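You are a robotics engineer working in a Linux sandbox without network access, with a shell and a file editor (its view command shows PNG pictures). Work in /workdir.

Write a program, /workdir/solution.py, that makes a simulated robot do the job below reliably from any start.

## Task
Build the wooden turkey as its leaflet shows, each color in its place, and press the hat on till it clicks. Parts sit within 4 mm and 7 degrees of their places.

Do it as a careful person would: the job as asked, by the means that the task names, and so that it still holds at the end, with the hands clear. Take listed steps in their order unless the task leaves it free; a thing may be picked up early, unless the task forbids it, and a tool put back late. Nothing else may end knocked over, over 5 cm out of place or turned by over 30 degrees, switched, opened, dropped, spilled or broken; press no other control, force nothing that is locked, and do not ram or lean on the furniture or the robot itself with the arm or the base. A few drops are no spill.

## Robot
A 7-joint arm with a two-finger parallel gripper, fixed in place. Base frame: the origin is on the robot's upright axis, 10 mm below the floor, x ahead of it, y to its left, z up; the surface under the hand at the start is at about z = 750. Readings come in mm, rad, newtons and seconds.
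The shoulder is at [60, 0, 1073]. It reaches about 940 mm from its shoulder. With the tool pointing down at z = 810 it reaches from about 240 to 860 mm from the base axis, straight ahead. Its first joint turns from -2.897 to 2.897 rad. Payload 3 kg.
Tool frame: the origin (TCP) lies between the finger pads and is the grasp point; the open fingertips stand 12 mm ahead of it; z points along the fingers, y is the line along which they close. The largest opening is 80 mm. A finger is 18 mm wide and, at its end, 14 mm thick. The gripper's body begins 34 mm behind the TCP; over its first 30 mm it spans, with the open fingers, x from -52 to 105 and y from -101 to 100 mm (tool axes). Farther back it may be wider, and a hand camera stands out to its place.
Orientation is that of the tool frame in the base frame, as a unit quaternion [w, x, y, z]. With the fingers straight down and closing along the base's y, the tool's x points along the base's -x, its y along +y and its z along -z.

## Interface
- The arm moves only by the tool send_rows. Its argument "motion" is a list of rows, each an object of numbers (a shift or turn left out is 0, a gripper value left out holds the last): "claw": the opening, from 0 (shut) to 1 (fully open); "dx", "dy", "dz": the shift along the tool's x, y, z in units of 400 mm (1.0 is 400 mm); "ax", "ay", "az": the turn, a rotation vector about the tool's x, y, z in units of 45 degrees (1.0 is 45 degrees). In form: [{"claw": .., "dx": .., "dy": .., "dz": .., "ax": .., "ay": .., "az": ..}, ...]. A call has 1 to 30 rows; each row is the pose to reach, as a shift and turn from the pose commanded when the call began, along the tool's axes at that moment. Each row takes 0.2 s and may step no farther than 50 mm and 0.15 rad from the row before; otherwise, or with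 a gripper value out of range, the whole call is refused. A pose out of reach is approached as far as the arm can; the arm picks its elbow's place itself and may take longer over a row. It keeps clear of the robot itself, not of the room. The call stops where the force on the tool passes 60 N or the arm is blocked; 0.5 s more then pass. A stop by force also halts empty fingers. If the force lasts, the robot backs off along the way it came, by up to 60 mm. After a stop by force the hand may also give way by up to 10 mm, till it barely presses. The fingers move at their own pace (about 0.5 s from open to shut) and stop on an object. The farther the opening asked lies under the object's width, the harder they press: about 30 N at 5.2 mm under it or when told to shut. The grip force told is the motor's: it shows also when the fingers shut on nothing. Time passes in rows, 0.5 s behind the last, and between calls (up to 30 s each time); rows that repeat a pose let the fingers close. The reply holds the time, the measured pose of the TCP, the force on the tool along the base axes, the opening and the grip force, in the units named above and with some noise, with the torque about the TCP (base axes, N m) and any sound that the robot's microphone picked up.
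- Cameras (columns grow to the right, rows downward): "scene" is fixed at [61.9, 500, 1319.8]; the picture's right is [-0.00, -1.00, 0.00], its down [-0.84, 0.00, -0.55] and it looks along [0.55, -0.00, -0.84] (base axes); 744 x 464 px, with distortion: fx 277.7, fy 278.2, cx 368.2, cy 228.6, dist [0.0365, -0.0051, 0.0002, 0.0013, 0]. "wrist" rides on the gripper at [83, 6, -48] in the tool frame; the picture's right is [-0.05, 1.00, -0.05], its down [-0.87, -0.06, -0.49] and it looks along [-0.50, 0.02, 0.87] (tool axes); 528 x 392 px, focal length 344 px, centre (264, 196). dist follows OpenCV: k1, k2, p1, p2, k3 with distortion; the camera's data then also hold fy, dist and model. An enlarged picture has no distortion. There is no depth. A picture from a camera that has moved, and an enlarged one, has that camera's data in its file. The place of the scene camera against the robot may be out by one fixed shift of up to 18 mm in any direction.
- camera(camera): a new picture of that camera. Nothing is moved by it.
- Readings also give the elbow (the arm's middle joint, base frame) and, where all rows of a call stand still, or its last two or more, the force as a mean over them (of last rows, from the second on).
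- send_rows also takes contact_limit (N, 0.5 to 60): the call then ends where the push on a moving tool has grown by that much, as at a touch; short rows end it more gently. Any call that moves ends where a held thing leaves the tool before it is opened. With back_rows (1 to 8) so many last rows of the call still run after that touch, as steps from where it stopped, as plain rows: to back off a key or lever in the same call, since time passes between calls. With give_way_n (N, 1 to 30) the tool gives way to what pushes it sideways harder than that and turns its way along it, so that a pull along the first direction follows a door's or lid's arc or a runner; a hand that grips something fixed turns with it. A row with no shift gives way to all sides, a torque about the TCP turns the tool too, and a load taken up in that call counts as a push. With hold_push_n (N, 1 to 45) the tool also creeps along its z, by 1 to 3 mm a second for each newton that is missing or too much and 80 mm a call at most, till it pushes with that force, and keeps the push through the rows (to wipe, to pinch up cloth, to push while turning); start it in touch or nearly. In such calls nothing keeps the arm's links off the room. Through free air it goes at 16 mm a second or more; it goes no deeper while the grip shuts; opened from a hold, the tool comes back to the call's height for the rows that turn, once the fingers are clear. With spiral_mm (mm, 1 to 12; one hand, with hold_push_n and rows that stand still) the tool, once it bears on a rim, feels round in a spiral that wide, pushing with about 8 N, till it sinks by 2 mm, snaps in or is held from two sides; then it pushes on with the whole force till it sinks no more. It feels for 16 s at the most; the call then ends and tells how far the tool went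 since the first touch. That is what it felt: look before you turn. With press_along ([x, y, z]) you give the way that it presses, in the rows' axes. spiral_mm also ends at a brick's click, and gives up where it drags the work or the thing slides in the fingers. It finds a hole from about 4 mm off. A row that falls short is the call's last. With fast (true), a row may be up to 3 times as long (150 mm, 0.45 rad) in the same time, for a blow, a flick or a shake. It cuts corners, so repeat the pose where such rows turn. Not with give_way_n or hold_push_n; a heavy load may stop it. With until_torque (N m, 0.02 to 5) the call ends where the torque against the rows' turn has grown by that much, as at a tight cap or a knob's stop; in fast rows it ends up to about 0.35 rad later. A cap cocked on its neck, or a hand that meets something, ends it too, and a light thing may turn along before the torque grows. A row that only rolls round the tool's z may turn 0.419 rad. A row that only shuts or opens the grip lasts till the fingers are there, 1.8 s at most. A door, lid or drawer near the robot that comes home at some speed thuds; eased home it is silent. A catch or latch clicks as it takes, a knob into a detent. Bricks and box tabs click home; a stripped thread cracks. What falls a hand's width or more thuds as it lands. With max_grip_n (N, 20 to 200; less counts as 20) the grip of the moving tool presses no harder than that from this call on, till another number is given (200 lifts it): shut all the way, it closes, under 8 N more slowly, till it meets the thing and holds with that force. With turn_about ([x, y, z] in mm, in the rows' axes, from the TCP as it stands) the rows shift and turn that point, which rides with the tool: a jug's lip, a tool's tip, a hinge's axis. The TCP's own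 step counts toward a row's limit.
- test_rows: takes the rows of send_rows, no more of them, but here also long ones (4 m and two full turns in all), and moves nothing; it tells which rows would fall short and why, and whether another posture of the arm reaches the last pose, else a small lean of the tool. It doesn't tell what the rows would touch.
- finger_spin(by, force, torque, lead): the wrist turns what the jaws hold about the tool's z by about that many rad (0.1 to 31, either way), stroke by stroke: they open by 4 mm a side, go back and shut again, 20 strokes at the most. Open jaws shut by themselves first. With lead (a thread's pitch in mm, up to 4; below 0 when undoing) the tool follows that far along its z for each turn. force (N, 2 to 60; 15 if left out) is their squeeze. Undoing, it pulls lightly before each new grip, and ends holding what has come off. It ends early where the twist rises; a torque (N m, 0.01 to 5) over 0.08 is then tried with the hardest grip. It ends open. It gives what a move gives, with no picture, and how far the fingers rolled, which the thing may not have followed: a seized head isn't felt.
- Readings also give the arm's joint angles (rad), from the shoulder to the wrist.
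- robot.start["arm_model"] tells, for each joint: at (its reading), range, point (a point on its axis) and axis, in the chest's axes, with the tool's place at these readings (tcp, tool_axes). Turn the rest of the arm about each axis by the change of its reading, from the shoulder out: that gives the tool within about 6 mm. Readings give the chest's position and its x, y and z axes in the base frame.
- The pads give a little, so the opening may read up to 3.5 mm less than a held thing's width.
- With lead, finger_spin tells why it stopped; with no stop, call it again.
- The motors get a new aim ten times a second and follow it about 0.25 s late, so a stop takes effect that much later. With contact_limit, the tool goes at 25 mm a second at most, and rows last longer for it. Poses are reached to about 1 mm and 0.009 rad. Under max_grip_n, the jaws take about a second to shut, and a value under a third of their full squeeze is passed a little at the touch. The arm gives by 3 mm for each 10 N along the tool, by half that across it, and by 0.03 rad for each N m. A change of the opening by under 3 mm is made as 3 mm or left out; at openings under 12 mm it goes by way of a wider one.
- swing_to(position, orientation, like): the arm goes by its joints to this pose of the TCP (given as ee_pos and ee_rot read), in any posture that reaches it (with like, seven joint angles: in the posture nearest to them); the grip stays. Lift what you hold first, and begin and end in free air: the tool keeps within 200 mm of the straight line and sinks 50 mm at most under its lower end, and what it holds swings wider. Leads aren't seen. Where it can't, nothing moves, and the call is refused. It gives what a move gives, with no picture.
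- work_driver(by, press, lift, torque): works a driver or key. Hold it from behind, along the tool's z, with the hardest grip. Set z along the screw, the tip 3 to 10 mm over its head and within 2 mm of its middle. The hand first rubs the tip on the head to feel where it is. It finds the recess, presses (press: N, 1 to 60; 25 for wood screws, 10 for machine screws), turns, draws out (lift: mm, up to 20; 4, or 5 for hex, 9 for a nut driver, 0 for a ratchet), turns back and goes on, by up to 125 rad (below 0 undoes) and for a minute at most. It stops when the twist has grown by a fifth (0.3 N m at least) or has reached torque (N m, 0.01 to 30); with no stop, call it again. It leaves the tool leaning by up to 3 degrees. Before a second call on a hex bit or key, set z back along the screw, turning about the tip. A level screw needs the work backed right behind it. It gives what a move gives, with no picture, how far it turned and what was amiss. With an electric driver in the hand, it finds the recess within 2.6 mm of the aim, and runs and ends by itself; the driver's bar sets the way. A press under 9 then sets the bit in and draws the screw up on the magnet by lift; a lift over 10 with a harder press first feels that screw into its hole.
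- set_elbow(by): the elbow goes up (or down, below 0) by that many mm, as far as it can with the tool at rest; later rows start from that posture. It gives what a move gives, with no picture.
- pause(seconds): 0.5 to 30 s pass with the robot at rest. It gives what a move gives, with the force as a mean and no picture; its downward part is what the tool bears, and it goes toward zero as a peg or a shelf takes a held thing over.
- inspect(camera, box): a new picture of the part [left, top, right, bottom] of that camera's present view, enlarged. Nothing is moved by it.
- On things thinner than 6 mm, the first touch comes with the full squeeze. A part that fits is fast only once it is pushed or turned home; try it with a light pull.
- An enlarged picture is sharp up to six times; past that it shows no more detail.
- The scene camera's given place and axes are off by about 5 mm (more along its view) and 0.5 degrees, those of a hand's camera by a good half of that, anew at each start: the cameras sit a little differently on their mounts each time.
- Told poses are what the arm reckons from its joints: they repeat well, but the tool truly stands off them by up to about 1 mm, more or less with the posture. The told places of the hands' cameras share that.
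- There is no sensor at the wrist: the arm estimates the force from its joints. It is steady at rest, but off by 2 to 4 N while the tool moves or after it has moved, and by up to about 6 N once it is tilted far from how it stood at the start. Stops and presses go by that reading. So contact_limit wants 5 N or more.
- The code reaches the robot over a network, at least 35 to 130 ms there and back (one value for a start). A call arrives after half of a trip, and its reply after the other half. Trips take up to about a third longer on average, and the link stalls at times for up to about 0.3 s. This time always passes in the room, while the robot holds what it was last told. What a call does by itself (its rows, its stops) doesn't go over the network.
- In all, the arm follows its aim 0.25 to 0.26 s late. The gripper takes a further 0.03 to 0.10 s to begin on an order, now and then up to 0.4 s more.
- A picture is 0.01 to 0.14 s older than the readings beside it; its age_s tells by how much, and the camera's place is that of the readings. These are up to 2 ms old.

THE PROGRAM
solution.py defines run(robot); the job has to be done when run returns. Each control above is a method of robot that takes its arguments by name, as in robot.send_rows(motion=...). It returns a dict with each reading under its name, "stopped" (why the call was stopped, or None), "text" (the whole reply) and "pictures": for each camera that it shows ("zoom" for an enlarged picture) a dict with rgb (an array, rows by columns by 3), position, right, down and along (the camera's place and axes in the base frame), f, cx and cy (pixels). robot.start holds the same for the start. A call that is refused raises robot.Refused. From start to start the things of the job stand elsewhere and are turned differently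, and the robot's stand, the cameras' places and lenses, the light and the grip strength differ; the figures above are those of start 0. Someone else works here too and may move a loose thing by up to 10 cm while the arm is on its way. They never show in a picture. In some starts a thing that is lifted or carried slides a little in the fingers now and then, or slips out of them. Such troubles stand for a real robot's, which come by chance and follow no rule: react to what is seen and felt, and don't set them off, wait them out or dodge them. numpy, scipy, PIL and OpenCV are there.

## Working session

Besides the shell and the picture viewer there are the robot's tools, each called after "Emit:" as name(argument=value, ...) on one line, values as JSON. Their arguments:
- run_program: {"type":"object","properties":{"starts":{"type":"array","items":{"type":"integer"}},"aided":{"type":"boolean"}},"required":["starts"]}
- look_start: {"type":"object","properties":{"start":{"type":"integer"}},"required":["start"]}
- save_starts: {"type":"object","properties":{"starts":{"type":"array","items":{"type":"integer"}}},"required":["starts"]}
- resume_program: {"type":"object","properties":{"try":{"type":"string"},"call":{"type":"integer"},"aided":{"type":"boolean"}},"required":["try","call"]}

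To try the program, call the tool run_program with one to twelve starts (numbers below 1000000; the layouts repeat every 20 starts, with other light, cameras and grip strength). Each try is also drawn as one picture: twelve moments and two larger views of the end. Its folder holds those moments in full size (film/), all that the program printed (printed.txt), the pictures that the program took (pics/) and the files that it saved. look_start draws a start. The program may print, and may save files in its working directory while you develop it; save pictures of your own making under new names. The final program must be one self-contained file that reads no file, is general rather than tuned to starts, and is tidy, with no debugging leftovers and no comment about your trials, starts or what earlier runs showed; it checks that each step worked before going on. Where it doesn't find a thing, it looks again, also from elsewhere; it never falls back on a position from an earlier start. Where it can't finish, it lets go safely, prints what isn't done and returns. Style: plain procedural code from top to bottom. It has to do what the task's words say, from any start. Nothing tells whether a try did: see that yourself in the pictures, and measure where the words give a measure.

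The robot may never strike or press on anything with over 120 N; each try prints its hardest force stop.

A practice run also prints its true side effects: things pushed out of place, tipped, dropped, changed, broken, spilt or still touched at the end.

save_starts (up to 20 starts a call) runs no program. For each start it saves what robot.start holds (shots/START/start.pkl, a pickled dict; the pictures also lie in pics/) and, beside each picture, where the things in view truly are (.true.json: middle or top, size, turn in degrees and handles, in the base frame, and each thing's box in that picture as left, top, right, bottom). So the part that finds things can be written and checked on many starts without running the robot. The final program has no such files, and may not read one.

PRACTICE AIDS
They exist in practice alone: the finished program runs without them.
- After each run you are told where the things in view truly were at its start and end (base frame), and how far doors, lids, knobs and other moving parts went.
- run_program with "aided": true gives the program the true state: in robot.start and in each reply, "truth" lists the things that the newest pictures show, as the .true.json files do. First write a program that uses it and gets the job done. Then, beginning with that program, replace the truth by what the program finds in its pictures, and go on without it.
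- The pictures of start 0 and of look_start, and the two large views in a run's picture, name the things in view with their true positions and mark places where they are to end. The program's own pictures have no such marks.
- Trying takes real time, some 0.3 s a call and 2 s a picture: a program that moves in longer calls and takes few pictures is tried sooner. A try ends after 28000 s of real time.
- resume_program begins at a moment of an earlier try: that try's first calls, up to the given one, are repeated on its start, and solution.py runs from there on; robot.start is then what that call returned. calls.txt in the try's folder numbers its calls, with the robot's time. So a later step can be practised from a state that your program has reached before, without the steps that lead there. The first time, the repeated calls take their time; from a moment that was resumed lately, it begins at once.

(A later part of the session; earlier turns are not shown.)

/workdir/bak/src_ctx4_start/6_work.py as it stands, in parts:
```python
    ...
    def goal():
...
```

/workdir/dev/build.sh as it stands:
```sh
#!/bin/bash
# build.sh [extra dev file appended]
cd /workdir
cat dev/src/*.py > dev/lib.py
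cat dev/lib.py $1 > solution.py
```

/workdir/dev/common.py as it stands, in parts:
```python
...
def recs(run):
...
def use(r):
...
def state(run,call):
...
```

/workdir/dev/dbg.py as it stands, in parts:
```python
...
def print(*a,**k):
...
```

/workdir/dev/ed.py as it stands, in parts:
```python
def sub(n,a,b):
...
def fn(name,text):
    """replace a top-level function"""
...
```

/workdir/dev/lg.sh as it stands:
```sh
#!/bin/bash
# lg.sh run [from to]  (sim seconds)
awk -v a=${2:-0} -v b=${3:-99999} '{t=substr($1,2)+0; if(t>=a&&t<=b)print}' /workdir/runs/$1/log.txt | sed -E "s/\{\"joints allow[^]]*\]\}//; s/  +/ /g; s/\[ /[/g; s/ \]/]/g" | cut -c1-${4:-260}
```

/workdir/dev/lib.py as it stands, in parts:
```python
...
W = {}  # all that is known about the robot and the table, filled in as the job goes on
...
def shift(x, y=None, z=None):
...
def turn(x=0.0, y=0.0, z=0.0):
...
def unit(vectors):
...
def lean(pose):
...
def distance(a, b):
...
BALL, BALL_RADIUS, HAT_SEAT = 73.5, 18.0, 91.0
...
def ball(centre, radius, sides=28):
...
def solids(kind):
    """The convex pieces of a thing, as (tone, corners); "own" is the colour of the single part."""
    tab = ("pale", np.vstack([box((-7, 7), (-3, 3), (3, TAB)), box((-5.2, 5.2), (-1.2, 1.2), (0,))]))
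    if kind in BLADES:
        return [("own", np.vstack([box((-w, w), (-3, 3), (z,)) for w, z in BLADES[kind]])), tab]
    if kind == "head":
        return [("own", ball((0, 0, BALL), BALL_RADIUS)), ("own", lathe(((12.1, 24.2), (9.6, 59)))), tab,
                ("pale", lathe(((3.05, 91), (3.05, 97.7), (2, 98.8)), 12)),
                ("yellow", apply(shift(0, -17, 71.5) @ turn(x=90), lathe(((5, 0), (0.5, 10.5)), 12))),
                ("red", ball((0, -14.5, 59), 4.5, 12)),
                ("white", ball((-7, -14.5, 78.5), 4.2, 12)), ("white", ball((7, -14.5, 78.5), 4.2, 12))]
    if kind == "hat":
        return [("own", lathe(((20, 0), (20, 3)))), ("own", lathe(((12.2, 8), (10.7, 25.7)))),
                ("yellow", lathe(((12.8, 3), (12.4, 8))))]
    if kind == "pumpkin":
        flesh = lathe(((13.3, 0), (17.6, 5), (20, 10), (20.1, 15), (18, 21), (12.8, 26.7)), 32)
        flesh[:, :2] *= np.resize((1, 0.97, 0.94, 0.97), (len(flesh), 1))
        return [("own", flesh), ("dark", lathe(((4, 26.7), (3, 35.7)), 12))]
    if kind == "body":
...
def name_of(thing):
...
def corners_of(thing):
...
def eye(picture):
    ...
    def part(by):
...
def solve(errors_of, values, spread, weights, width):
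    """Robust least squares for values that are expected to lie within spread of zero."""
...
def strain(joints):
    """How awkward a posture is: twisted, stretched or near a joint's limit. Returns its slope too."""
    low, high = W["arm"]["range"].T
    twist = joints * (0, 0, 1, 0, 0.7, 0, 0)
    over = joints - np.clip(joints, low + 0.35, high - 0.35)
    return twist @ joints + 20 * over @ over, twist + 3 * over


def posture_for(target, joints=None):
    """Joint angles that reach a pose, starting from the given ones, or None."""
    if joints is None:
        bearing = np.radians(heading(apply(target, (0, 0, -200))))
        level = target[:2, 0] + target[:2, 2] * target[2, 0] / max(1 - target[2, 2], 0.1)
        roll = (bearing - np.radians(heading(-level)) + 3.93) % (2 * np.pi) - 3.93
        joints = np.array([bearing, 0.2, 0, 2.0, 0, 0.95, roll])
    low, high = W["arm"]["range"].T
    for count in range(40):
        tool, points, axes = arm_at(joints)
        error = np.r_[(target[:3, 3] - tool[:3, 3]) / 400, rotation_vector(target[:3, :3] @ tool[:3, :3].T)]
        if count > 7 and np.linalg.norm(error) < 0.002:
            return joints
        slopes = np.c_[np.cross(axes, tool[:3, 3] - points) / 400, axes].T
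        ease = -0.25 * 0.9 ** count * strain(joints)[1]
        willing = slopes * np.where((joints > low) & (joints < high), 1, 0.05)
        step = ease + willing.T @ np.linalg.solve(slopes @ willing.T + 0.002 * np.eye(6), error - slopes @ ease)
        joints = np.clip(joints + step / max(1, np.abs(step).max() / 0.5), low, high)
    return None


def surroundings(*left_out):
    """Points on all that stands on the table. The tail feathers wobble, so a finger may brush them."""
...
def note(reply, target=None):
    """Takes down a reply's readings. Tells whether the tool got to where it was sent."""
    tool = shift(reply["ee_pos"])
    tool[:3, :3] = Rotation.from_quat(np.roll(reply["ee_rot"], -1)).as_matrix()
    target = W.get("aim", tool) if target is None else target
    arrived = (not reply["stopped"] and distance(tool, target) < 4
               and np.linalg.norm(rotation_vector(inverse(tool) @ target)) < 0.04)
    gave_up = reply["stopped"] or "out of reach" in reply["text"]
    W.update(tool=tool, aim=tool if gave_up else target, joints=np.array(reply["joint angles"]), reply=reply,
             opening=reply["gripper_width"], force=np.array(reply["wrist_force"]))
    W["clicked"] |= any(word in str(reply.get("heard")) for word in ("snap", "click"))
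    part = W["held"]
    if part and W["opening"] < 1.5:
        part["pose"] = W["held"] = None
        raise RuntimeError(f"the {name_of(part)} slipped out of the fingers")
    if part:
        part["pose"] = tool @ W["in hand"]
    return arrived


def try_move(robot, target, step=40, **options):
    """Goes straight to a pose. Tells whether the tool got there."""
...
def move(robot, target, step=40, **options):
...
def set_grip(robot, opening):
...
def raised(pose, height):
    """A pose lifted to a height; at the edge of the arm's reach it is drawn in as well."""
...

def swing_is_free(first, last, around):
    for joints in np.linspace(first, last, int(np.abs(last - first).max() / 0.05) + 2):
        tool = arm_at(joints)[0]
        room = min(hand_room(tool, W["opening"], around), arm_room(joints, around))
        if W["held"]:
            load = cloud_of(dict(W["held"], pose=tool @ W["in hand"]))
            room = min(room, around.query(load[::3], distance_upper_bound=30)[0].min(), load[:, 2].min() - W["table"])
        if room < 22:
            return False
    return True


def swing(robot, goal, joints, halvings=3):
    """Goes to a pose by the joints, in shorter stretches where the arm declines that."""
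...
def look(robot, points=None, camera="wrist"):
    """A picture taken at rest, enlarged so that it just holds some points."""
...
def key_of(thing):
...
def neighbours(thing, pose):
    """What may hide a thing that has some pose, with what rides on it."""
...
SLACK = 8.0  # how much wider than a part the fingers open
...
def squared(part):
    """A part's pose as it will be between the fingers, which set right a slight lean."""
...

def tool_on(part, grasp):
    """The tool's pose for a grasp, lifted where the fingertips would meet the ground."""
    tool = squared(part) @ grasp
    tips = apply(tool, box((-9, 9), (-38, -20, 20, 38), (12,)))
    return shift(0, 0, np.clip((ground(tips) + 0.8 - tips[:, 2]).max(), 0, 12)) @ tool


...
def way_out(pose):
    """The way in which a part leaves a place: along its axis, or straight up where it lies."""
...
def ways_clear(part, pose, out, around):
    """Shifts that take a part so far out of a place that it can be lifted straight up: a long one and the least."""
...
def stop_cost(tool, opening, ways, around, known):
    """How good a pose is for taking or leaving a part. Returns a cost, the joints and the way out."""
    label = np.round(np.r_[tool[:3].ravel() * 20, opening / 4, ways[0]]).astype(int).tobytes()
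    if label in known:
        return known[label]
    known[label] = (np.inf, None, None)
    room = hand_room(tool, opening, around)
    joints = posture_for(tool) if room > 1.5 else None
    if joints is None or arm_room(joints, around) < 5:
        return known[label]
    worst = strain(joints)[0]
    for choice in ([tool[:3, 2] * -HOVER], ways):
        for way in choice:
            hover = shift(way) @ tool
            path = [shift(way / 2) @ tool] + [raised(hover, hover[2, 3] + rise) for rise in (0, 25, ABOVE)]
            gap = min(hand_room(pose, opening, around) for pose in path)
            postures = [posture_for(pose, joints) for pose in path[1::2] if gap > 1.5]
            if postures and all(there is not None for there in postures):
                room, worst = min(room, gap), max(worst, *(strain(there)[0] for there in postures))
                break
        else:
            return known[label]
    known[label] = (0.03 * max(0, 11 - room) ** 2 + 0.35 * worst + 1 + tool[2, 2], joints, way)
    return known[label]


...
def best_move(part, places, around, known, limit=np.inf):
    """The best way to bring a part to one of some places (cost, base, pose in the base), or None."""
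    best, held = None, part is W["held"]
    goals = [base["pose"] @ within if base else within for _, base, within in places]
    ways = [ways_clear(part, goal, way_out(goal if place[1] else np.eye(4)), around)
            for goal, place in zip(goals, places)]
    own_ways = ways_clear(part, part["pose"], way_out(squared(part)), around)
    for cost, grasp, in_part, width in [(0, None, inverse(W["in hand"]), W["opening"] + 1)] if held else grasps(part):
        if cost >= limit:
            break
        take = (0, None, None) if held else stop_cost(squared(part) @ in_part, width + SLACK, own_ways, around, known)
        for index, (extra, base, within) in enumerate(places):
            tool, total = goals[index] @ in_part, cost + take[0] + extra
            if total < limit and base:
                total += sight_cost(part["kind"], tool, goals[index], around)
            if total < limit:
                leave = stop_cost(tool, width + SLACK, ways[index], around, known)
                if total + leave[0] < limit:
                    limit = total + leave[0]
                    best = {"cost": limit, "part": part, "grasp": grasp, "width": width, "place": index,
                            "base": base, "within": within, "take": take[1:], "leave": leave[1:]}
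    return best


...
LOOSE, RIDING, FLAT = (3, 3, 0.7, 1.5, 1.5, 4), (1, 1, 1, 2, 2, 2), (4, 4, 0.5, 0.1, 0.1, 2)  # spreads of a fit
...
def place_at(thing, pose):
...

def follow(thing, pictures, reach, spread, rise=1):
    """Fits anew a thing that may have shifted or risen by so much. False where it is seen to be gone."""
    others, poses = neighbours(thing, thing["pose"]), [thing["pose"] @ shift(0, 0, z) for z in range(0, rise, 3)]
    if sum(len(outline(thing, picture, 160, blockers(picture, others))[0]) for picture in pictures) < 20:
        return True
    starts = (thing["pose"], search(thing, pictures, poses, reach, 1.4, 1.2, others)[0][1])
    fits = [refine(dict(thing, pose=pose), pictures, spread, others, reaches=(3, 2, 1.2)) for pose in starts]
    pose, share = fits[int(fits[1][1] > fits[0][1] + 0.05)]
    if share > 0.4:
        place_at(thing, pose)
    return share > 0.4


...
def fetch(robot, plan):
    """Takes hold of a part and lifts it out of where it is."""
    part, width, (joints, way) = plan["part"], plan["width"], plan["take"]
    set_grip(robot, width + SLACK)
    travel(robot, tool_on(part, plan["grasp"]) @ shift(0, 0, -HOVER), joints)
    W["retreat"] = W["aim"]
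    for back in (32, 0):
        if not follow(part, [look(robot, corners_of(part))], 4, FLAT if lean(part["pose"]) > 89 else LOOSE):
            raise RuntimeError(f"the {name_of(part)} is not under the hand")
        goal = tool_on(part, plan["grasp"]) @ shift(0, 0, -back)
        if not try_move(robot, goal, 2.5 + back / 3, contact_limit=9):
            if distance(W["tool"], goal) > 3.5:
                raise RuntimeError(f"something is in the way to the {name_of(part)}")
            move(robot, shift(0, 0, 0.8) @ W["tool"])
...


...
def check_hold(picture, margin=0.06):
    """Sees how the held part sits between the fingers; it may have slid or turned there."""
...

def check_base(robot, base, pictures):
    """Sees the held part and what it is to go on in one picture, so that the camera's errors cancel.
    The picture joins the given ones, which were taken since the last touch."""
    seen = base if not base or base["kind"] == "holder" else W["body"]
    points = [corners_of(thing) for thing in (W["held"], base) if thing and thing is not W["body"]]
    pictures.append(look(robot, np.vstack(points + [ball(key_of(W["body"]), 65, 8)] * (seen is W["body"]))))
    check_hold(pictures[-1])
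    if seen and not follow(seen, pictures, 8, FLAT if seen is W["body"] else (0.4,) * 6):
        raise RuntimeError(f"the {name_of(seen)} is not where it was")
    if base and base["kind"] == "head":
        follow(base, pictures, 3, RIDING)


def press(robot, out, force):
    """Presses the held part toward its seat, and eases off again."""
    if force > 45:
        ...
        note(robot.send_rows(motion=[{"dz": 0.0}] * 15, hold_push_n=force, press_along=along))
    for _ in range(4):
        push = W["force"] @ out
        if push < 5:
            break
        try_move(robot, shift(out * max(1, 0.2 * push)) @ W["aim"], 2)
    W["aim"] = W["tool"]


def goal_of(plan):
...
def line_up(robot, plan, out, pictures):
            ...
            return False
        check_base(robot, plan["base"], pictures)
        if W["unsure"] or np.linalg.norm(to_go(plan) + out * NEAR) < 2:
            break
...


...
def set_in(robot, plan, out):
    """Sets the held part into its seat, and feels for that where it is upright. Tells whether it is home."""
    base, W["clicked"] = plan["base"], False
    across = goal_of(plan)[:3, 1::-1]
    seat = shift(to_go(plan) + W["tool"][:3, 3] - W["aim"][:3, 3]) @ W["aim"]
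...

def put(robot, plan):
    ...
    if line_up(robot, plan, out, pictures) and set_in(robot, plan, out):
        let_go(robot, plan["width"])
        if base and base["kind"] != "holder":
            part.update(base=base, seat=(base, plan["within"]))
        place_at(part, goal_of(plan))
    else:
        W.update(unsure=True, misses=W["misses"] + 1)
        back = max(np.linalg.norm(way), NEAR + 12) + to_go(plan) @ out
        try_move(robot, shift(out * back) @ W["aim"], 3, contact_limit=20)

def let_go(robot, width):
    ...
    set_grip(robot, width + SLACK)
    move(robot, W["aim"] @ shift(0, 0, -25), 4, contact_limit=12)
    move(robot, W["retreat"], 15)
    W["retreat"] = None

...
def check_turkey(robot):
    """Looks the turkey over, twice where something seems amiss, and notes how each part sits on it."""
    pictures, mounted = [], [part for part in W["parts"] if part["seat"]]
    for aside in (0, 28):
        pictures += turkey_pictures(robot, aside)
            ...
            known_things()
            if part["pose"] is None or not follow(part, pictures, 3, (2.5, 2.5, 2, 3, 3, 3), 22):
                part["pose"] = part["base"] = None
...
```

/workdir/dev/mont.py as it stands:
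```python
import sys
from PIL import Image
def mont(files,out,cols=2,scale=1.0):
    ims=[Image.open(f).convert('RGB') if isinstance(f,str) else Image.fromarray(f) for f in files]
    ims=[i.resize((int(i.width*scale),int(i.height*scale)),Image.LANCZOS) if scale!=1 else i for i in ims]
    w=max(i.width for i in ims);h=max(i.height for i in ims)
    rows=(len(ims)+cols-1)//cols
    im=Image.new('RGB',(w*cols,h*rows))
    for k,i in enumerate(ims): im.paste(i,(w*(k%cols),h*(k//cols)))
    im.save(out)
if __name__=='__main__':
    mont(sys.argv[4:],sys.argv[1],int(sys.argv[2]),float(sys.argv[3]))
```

View /workdir/runs/025_start70/film.png

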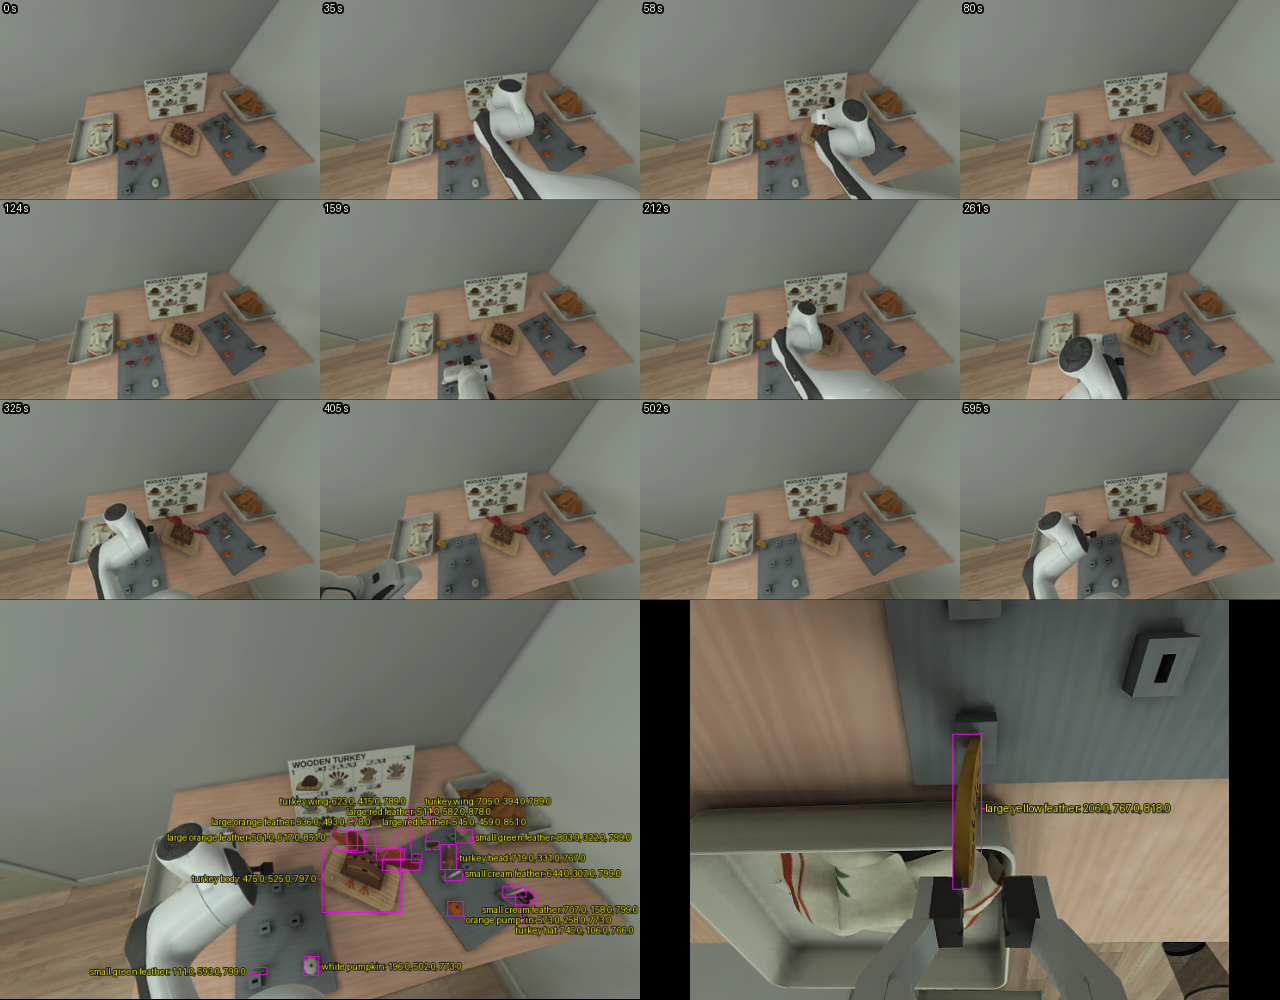

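```bash
cd /workdir/dev; cat > /tmp/e.py <<'E'
from ed import *
# hat joins the head
sub(1,'''    if kind == "head":
        return [("own", ball((0, 0, BALL), BALL_RADIUS)),''','''    if kind == "head":
        hat = [(tone.replace("own", "black"), corners + (0, 0, HAT_SEAT)) for tone, corners in solids("hat")]
        return [("own", ball((0, 0, BALL), BALL_RADIUS)),''')
sub(1,'''("white", ball((7, -14.5, 78.5), 4.2, 12))]''','''("white", ball((7, -14.5, 78.5), 4.2, 12)),
                *(hat if W.get("hat is on") else ())]''')
sub(3,'''def posture_for(target, joints=None):
    """Joint angles that reach a pose, starting from the given ones, or None."""''','''def posture_for(target, joints=None, leeway=0.0):
    """Joint angles that reach a pose, starting from the given ones, or None. Plans leave some leeway unused."""''')
sub(3,'''    low, high = W["arm"]["range"].T
    for count in range(40):''','''    low, high = (W["arm"]["range"] + (-leeway, leeway)).T
    for count in range(40):''')
sub(3,'''    gave_up = reply["stopped"] or "out of reach" in reply["text"]
''','''    gave_up = not arrived or "out of reach" in reply["text"]
''')
sub(3,'def swing_is_free(first, last, around):','def swing_is_free(first, last, around, margin=22):')
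sub(3,'if room < 22:','if room < margin:')
fn('travel','''
def way_up(pose, joints, height, around):
    """A pose lifted to a height, and its joints or None. The hand is set more upright where the arm needs that."""
    up, axis = raised(pose, height), unit(np.cross(pose[:3, 2], (0, 0, -1)))
    if height <= pose[2, 3]:
        return pose, joints
    for angle in np.arange(0, min(31, (height - pose[2, 3]) / 4), 10):
        eased = shift(up[:3, 3]) @ turn(*axis * angle) @ shift(-up[:3, 3]) @ up
        there = posture_for(eased, joints, 0.05)
        if there is not None and (angle == 0 or swing_is_free(joints, there, around, 6)):
            return eased, there
    return up, None


def travel(robot, goal, joints=None):
    """Goes to a pose over everything in between, and no higher than that takes."""
    joints = posture_for(goal, joints, 0.05)
    if joints is None:
        raise RuntimeError("a pose is out of reach")
    around = surroundings(W["held"])
    for height in np.arange(min(W["aim"][2, 3], goal[2, 3]), W["table"] + 560, 25):
        (up, first), (over, last) = way_up(W["aim"], W["joints"], height, around), way_up(goal, joints, height, around)
        if first is None or last is None or not swing_is_free(first, last, around):
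            continue
        if distance(up, W["aim"]) > 1:
            move(robot, up)
        swing(robot, over, last)
        if distance(over, goal) > 1:
            move(robot, goal, 30)
        return
    raise RuntimeError("there is no free way to a pose")
''')
sub(5,'''def tool_on(part, grasp):''','''def sway(part):
    """How much wider the fingers have to open for a part's lean."""
    return 2 * max(0, np.linalg.norm(corners_of(part) - corners_of(dict(part, pose=squared(part))), axis=1).max() - 1)


def tool_on(part, grasp):''')
sub(5,'''    own_ways = ways_clear(part, part["pose"], way_out(squared(part)), around)
''','''    own_ways, slack = ways_clear(part, part["pose"], way_out(squared(part)), around), SLACK + sway(part)
''')
sub(5,'stop_cost(squared(part) @ in_part, width + SLACK, own_ways','stop_cost(squared(part) @ in_part, width + slack, own_ways')
sub(6,'''    set_grip(robot, width + SLACK)
    travel(''','''    set_grip(robot, width + SLACK + sway(part))
    travel(''')
sub(6,'''    for _ in range(4):
        push = W["force"] @ out
        if push < 5:
            break
        try_move(robot, shift(out * max(1, 0.2 * push)) @ W["aim"], 2)
''','''    for _ in range(6):
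        push = W["force"] @ out - rest
        if push < 3:
            break
        try_move(robot, shift(out * 0.35 * push) @ W["aim"], 2)
''')
sub(6,'''def press(robot, out, force):
    """Presses the held part toward its seat, and eases off again."""''','''def press(robot, out, force, rest):
    """Presses the held part toward its seat, and eases off again to the force that was felt at rest."""''')
sub(6,'press(robot, out, force)\n','press(robot, out, force, rest)\n')
sub(6,'''    base, W["clicked"] = plan["base"], False
    across''','''    base, rest, W["clicked"] = plan["base"], W["force"] @ out, False
    across''')
fn('check_base','''
def check_base(robot, base, pictures):
    """Sees the held part and what it is to go on in one picture, so that the camera's errors cancel.
    The picture joins the given ones, which were taken since the last touch. Tells whether all is in its place."""
    seen = base if not base or base["kind"] == "holder" else W["body"]
    points = [corners_of(thing) for thing in (W["held"], base) if thing and thing is not W["body"]]
    pictures.append(look(robot, np.vstack(points + [ball(key_of(W["body"]), 65, 8)] * (seen is W["body"]))))
    check_hold(pictures[-1])
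    if seen and not follow(seen, pictures, 8, FLAT if seen is W["body"] else (0.4,) * 6):
        return False
    return not base or base["kind"] != "head" or follow(base, pictures, 3, RIDING)
''')
sub(6,'''        check_base(robot, plan["base"], pictures)
        if W["unsure"] or''','''        if not check_base(robot, plan["base"], pictures):
            return False
        if W["unsure"] or''')
sub(6,'''    check_base(robot, base, pictures)
    if W["unsure"]:
        return
''','''    if not check_base(robot, base, pictures):
        raise RuntimeError(f"the {name_of(base)} is not where it was")
    if W["unsure"]:
        return
''')
sub(6,'''        let_go(robot, plan["width"])
        if base and base["kind"] != "holder":
            part.update(base=base, seat=(base, plan["within"]))
        place_at(part, goal_of(plan))
''','''        if base and base["kind"] != "holder":
            part.update(base=base, seat=(base, plan["within"]))
        place_at(part, goal_of(plan))
        if base and base["kind"] == "head":  # the two are one piece from now on
            W.update({"hat is on": True, "shapes": {}, "things": [t for t in W["things"] if t is not part]})
        let_go(robot, plan["width"])
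''')
sub(6,'''    move(robot, W["aim"] @ shift(0, 0, -25), 4, contact_limit=12)
    move(robot, W["retreat"], 15)
    W["retreat"] = None''','''    clear = try_move(robot, W["aim"] @ shift(0, 0, -25), 4, contact_limit=12)
    move(robot, W["retreat"], 15, **{} if clear else {"contact_limit": 12})
    W["retreat"] = None''')
E
PYTHONPATH=$PYTHONPATH:. python /tmp/e.py; ./build.sh dev/dbg.py; cd ..; dev/lg.sh 025_start66 0 9999 160 | grep -E "orange large \[.*,.*,.*,|PUSHB|set_in False|lower|MEASURE"; dev/lg.sh 025_start65 0 9999 160 | grep -E "PUSHB|set_in False|lower|MEASURE"; grep -h "follow brown head \[[0-9]*\(, [0-9]*\)\?\] " runs/02[45]*/log.txt | grep -o "\] \[0[^]]*\]" | sort | uniq -c | sort -k2 | head -14 | tr '\n' ' '
```

```text
[106|43] PUSHBODY 100
[399|57] MEASURE 71 [0.83, 0.83, 0.83] [0.1 0.7 1.2 -0.3 -0.7 -0.8] true-est [-0.5 -0.5 0.5] tilt 58 57.5 
[505|61] follow orange large [84, 85, 86, 87] [0.57, 0.74] [-0.2 0.2 0.3 2. 2.7 -0.2] 
[505|61] follow orange large [84, 85, 86, 87] [0.97, 0.97] [-0.5 0.5 0.1 0.1 2.9 0.3] 
[769|80] follow orange large [124, 125, 126, 127] [0.42, 0.46] [-2.2 0.7 0.6 1.4 0.7 -1.1] 
[769|80] follow orange large [124, 125, 126, 127] [0.93, 0.93] [-0.4 0.6 -0. 0.2 2.7 -0.2] 
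[921|92] follow orange large [146, 147, 148, 149] [0.41, 0.95] [-0.9 -0.2 0.1 2.1 3.2 0.4] 
[921|92] follow orange large [146, 147, 148, 149] [0.94, 0.94] [-0.3 0.4 0.1 0.1 2.8 -0.3] 
[1144|107] follow orange large [188, 189, 190, 191] [0.45, 0.43] [2.4 -0.6 0.6 0.9 -1.7 -1.2] 
[1144|107] follow orange large [188, 189, 190, 191] [0.91, 0.91] [-1. -0.2 0. -0.2 3.2 0.5] 
[1159|111] MEASURE 195 [0.79, 0.74, 0.7] [0.2 0.2 -0.5 -0.2 0.3 0.9] true-est [-0. -0. -0.3] tilt 33 33.2 
[1208|112] follow orange large [199, 200, 201, 202] [0.4, 0.84] [0.1 -0.2 -0.1 1.9 2.6 0.4] 
[1208|112] follow orange large [199, 200, 201, 202] [0.94, 0.93] [-0.1 0.7 0. 0.2 2.7 -0.2] 
[1298|116] follow orange large [211, 212, 213, 214] [0.41, 0.43] [1.9 -0.3 0.7 0.9 -1.5 -1.3] 
[1298|116] follow orange large [211, 212, 213, 214] [0.94, 0.94] [-0.6 0.5 -0.2 0.2 2.9 -0.3] 
[1455|134] follow orange large [231, 232, 233, 234] [0.44, 0.42] [2.1 -0.5 0.5 0.9 -1.7 -1.] 
[1455|134] follow orange large [231, 232, 233, 234] [0.94, 0.94] [-0.4 0.5 -0.1 0.1 2.9 -0.1] 
[110|41] PUSHBODY 70
[199|52] MEASURE 42 [0.89, 0.87, 0.92] [1.1 0.1 0.4 0.3 -0.8 -0.] true-est [-0.1 -0.5 -1.3] tilt 58 58.2 
      1 ] [0.13, 0.15]       2 ] [0.14, 0.15]       1 ] [0.14, 0.19]       1 ] [0.15, 0.13]       3 ] [0.15, 0.15]       1 ] [0.15, 0.16]       1 ] [0.16, 0.15]       1 ] [0.18, 0.15]       1 ] [0.19, 0.14]       1 ] [0.71, 0.71]       1 ] [0.72, 0.72]       1 ] [0.73, 0.73]       1 ] [0.75, 0.75]       1 ] [0.78, 0.78] 
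```

```bash
cd /workdir/dev; cat > /tmp/e.py <<'E'
from ed import *
sub(6,'''    clear = try_move(robot, W["aim"] @ shift(0, 0, -25), 4, contact_limit=12)
    move(robot, W["retreat"], 15, **{} if clear else {"contact_limit": 12})
''','''    if not try_move(robot, W["retreat"], 4, contact_limit=12):
        move(robot, W["retreat"], 4, contact_limit=12)
''')
sub(6,'''def follow(thing, pictures, reach, spread, rise=1):
    """Fits anew a thing that may have shifted or risen by so much. False where it is seen to be gone."""
    others, poses = neighbours(thing, thing["pose"]), [thing["pose"] @ shift(0, 0, z) for z in range(0, rise, 3)]
''','''def follow(thing, pictures, reach, spread, changes=(np.eye(4),)):
    """Fits anew a thing that may have shifted by so much, after one of some changes. False where it is seen to be gone."""
    others, poses = neighbours(thing, thing["pose"]), [thing["pose"] @ change for change in changes]
''')
sub(6,'''    pictures, mounted = [], [part for part in W["parts"] if part["seat"]]
''','''    pictures, mounted = [], [thing for thing in W["things"] if thing["seat"]]
    play = [shift(0, 0, z + 11) @ turn(x=a, y=b) @ shift(0, 0, -11)
            for z in range(0, 21, 4) for a in ((0,) if z else (0, -2.3, 2.3)) for b in (0, -3, 3)]
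''')
sub(6,'(2.5, 2.5, 2, 3, 3, 3), 22)','(2.5, 2.5, 2, 3, 3, 3), play)')
E
PYTHONPATH=$PYTHONPATH:. python /tmp/e.py; ./build.sh dev/dbg.py; cd ..; cat > dev/x1.py <<'E'
from common import *
R=recs('025_start66')
for n in (127,214,234):
    P=[use(R[i]) for i in range(n-3,n+1)];lib.turkey_pictures=lambda *a:P;S=[];r0=lib.refine
    def rr(*a,**k):
        r=r0(*a,**k);S.append(round(float(r[1]),2));return r
    lib.refine=rr;t=time.time();check_turkey(None);lib.refine=r0;print(n,np.max(np.reshape(S,(-1,2)),1),time.time()-t)
state('025_start64',451);around=surroundings()
for h in range(0,300,50): u,j=way_up(W['aim'],W['joints'],W['aim'][2,3]+h,around);print(h,round(lean(u)),j)
E
python dev/x1.py
```

```text
127 [0.78 0.89 0.89 0.94 0.93 0.96 0.9  0.9  0.88 0.91] 1.7609753608703613
214 [0.76 0.88 0.9  0.94 0.94 0.98 0.87 0.87 0.89 0.91 0.74 0.89 0.92 0.84] 2.960390090942383
234 [0.78 0.87 0.91 0.95 0.94 0.97 0.86 0.87 0.88 0.93 0.74 0.89 0.91 0.82 0.9  0.87] 3.187152862548828
0 132 [ 2.27  0.53 -0.85  2.67  1.25 -0.44  0.96]
50 132 [ 2.35  0.38 -0.95  2.57  1.62 -0.48  0.46]
100 132 None
150 132 None
200 132 None
250 132 None
```

```bash
cd /workdir; cat > dev/x1.py <<'E'
from common import *
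state('025_start64',451);around=surroundings();pose=W['aim'];axis=unit(np.cross(pose[:3, 2], (0, 0, -1)))
for h in (100,200):
  up=raised(pose,pose[2,3]+h)
  for angle in (0,10,20,30):
    eased = shift(up[:3, 3]) @ turn(*axis * angle) @ shift(-up[:3, 3]) @ up
    print(h,angle,round(lean(eased)),posture_for(eased,W['joints'],.05),posture_for(eased))
print(posture_for(pose))
E
python dev/x1.py
```

```text
100 0 132 None None
100 10 142 None [ 0.01 -0.57  1.07  2.8  -0.04  0.18  1.85]
100 20 152 None [ 0.22 -0.42  0.79  2.73 -0.14  0.35  1.83]
100 30 162 None [ 0.78 -0.28  0.18  2.64 -0.31  0.55  1.89]
200 0 132 None [ 0.17 -0.78  0.88  2.77 -0.05  0.29  1.8 ]
200 10 142 None [ 0.38 -0.62  0.63  2.69 -0.2   0.48  1.84]
200 20 152 None [ 0.56 -0.52  0.43  2.6  -0.19  0.66  1.79]
200 30 162 None [ 0.83 -0.43  0.15  2.51 -0.2   0.83  1.77]
None
```

```bash
cd /workdir/dev; cat > /tmp/e.py <<'E'
from ed import *
sub(3,'''        ease = -0.25 * 0.9 ** count * strain(joints)[1]
        willing = slopes * np.where((joints > low) & (joints < high), 1, 0.05)
        step = ease + willing.T @ np.linalg.solve(slopes @ willing.T + 0.002 * np.eye(6), error - slopes @ ease)
''','''        ease, free = -0.25 * 0.9 ** count * strain(joints)[1], np.ones(7)
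        while True:
            usable = slopes * free
            step = ease * free + usable.T @ np.linalg.solve(usable @ usable.T + 0.002 * np.eye(6), error - usable @ ease)
            stuck = (joints <= low) & (step < 0) | (joints >= high) & (step > 0)
            if not stuck.any():
                break
            free[stuck] = 0
''')
sub(5,'''    known[label] = (0.03 * max(0, 11 - room) ** 2 + 0.35 * worst + 1 + tool[2, 2], joints, way)
''','''    if way_up(path[-1], postures[-1], W["table"] + 350, around)[1] is not None:
        known[label] = (0.03 * max(0, 11 - room) ** 2 + 0.35 * worst + 1 + tool[2, 2], joints, way)
''')
E
PYTHONPATH=$PYTHONPATH:. python /tmp/e.py; ./build.sh dev/dbg.py; cd ..; python dev/x1.py; cat dev/t_plan.py; ls dev/world
```

```text
100 0 132 None None
100 10 142 None [ 0.03 -0.55  1.03  2.8  -0.16  0.18  1.93]
100 20 152 None [ 0.29 -0.39  0.71  2.73 -0.25  0.36  1.91]
100 30 162 None [ 0.78 -0.28  0.18  2.64 -0.31  0.55  1.89]
200 0 132 None [ 0.2  -0.76  0.84  2.77 -0.14  0.3   1.87]
200 10 142 None [ 0.38 -0.62  0.63  2.69 -0.2   0.48  1.84]
200 20 152 None [ 0.7  -0.5   0.3   2.6  -0.3   0.67  1.87]
200 30 162 None [ 0.83 -0.43  0.15  2.51 -0.2   0.83  1.77]
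None
from why import *
for s in sys.argv[1:]:
    steps=loadw(s);t0=time.time();c=fewest_choices(steps);push=best_push(steps);out=f'[{c}'
    if push: W['body']['pose']=shift(push[2]*push[0])@W['body']['pose'];out+=f' push{push[0]} {fewest_choices(steps)}'
    out+=f' {time.time()-t0:.0f}s]'
    for step in steps:
        for place in step:
            kind,col,base,within=place
            for k in range(4):
                known_things();parts=[p for p in W['parts'] if p['kind']==kind and p['colour']==col and not p['base']]
                try: m=next_move([p for p in parts if p['pose'] is not None],place)
                except RuntimeError:
                    out+=f' {kind[:2]}:FAIL';parts[0].update(base=base,within=within);known_things();break
                p=m['part'];T=tool_on(p,m['grasp']);G=inverse(squared(p))@T
                goal=m['base']['pose']@m['within'] if m['base'] else m['within']
                out+=f" {kind[:2]}{'' if m['base'] is base else '*'}:{m['cost']:.1f}"+(f"(w{m['width']:.0f},{180-lean(T):.0f},{180-lean(goal@G):.0f},{hand_room(goal@G,m['width']+SLACK,surroundings(p)):.0f})" if m['cost']>4.5 else '')
                p['pose']=goal
                if m['base'] is base: p.update(base=base,within=m['within']);break
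    print(s,out,round(time.time()-t0),flush=True)
40.pkl
41.pkl
42.pkl
43.pkl
44.pkl
50.pkl
51.pkl
52.pkl
53.pkl
54.pkl
55.pkl
56.pkl
57.pkl
58.pkl
59.pkl
```

```bash
cd /workdir; cp -r dev/src bak/src_ctx7_start; wc -l dev/src/*.py; cat dev/t_plan.py; cat dev/build.sh
```

```text
  286 dev/src/1_model.py
  287 dev/src/2_fit.py
  234 dev/src/3_arm.py
  322 dev/src/4_find.py
  286 dev/src/5_plan.py
  458 dev/src/6_work.py
 1873 total
from why import *
for s in sys.argv[1:]:
    steps=loadw(s);t0=time.time();c=fewest_choices(steps);push=best_push(steps);out=f'[{c}'
    if push: W['body']['pose']=shift(push[2]*push[0])@W['body']['pose'];out+=f' push{push[0]} {fewest_choices(steps)}'
    out+=f' {time.time()-t0:.0f}s]'
    for step in steps:
        for place in step:
            kind,col,base,within=place
            for k in range(4):
                known_things();parts=[p for p in W['parts'] if p['kind']==kind and p['colour']==col and not p['base']]
                try: m=next_move([p for p in parts if p['pose'] is not None],place)
                except RuntimeError:
                    out+=f' {kind[:2]}:FAIL';parts[0].update(base=base,within=within);known_things();break
                p=m['part'];T=tool_on(p,m['grasp']);G=inverse(squared(p))@T
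                goal=m['base']['pose']@m['within'] if m['base'] else m['within']
                out+=f" {kind[:2]}{'' if m['base'] is base else '*'}:{m['cost']:.1f}"+(f"(w{m['width']:.0f},{180-lean(T):.0f},{180-lean(goal@G):.0f},{hand_room(goal@G,m['width']+SLACK,surroundings(p)):.0f})" if m['cost']>4.5 else '')
                p['pose']=goal
                if m['base'] is base: p.update(base=base,within=m['within']);break
    print(s,out,round(time.time()-t0),flush=True)
#!/bin/bash
# build.sh [extra dev file appended]
cd /workdir
cat dev/src/*.py > dev/lib.py
cat dev/lib.py $1 > solution.py
```

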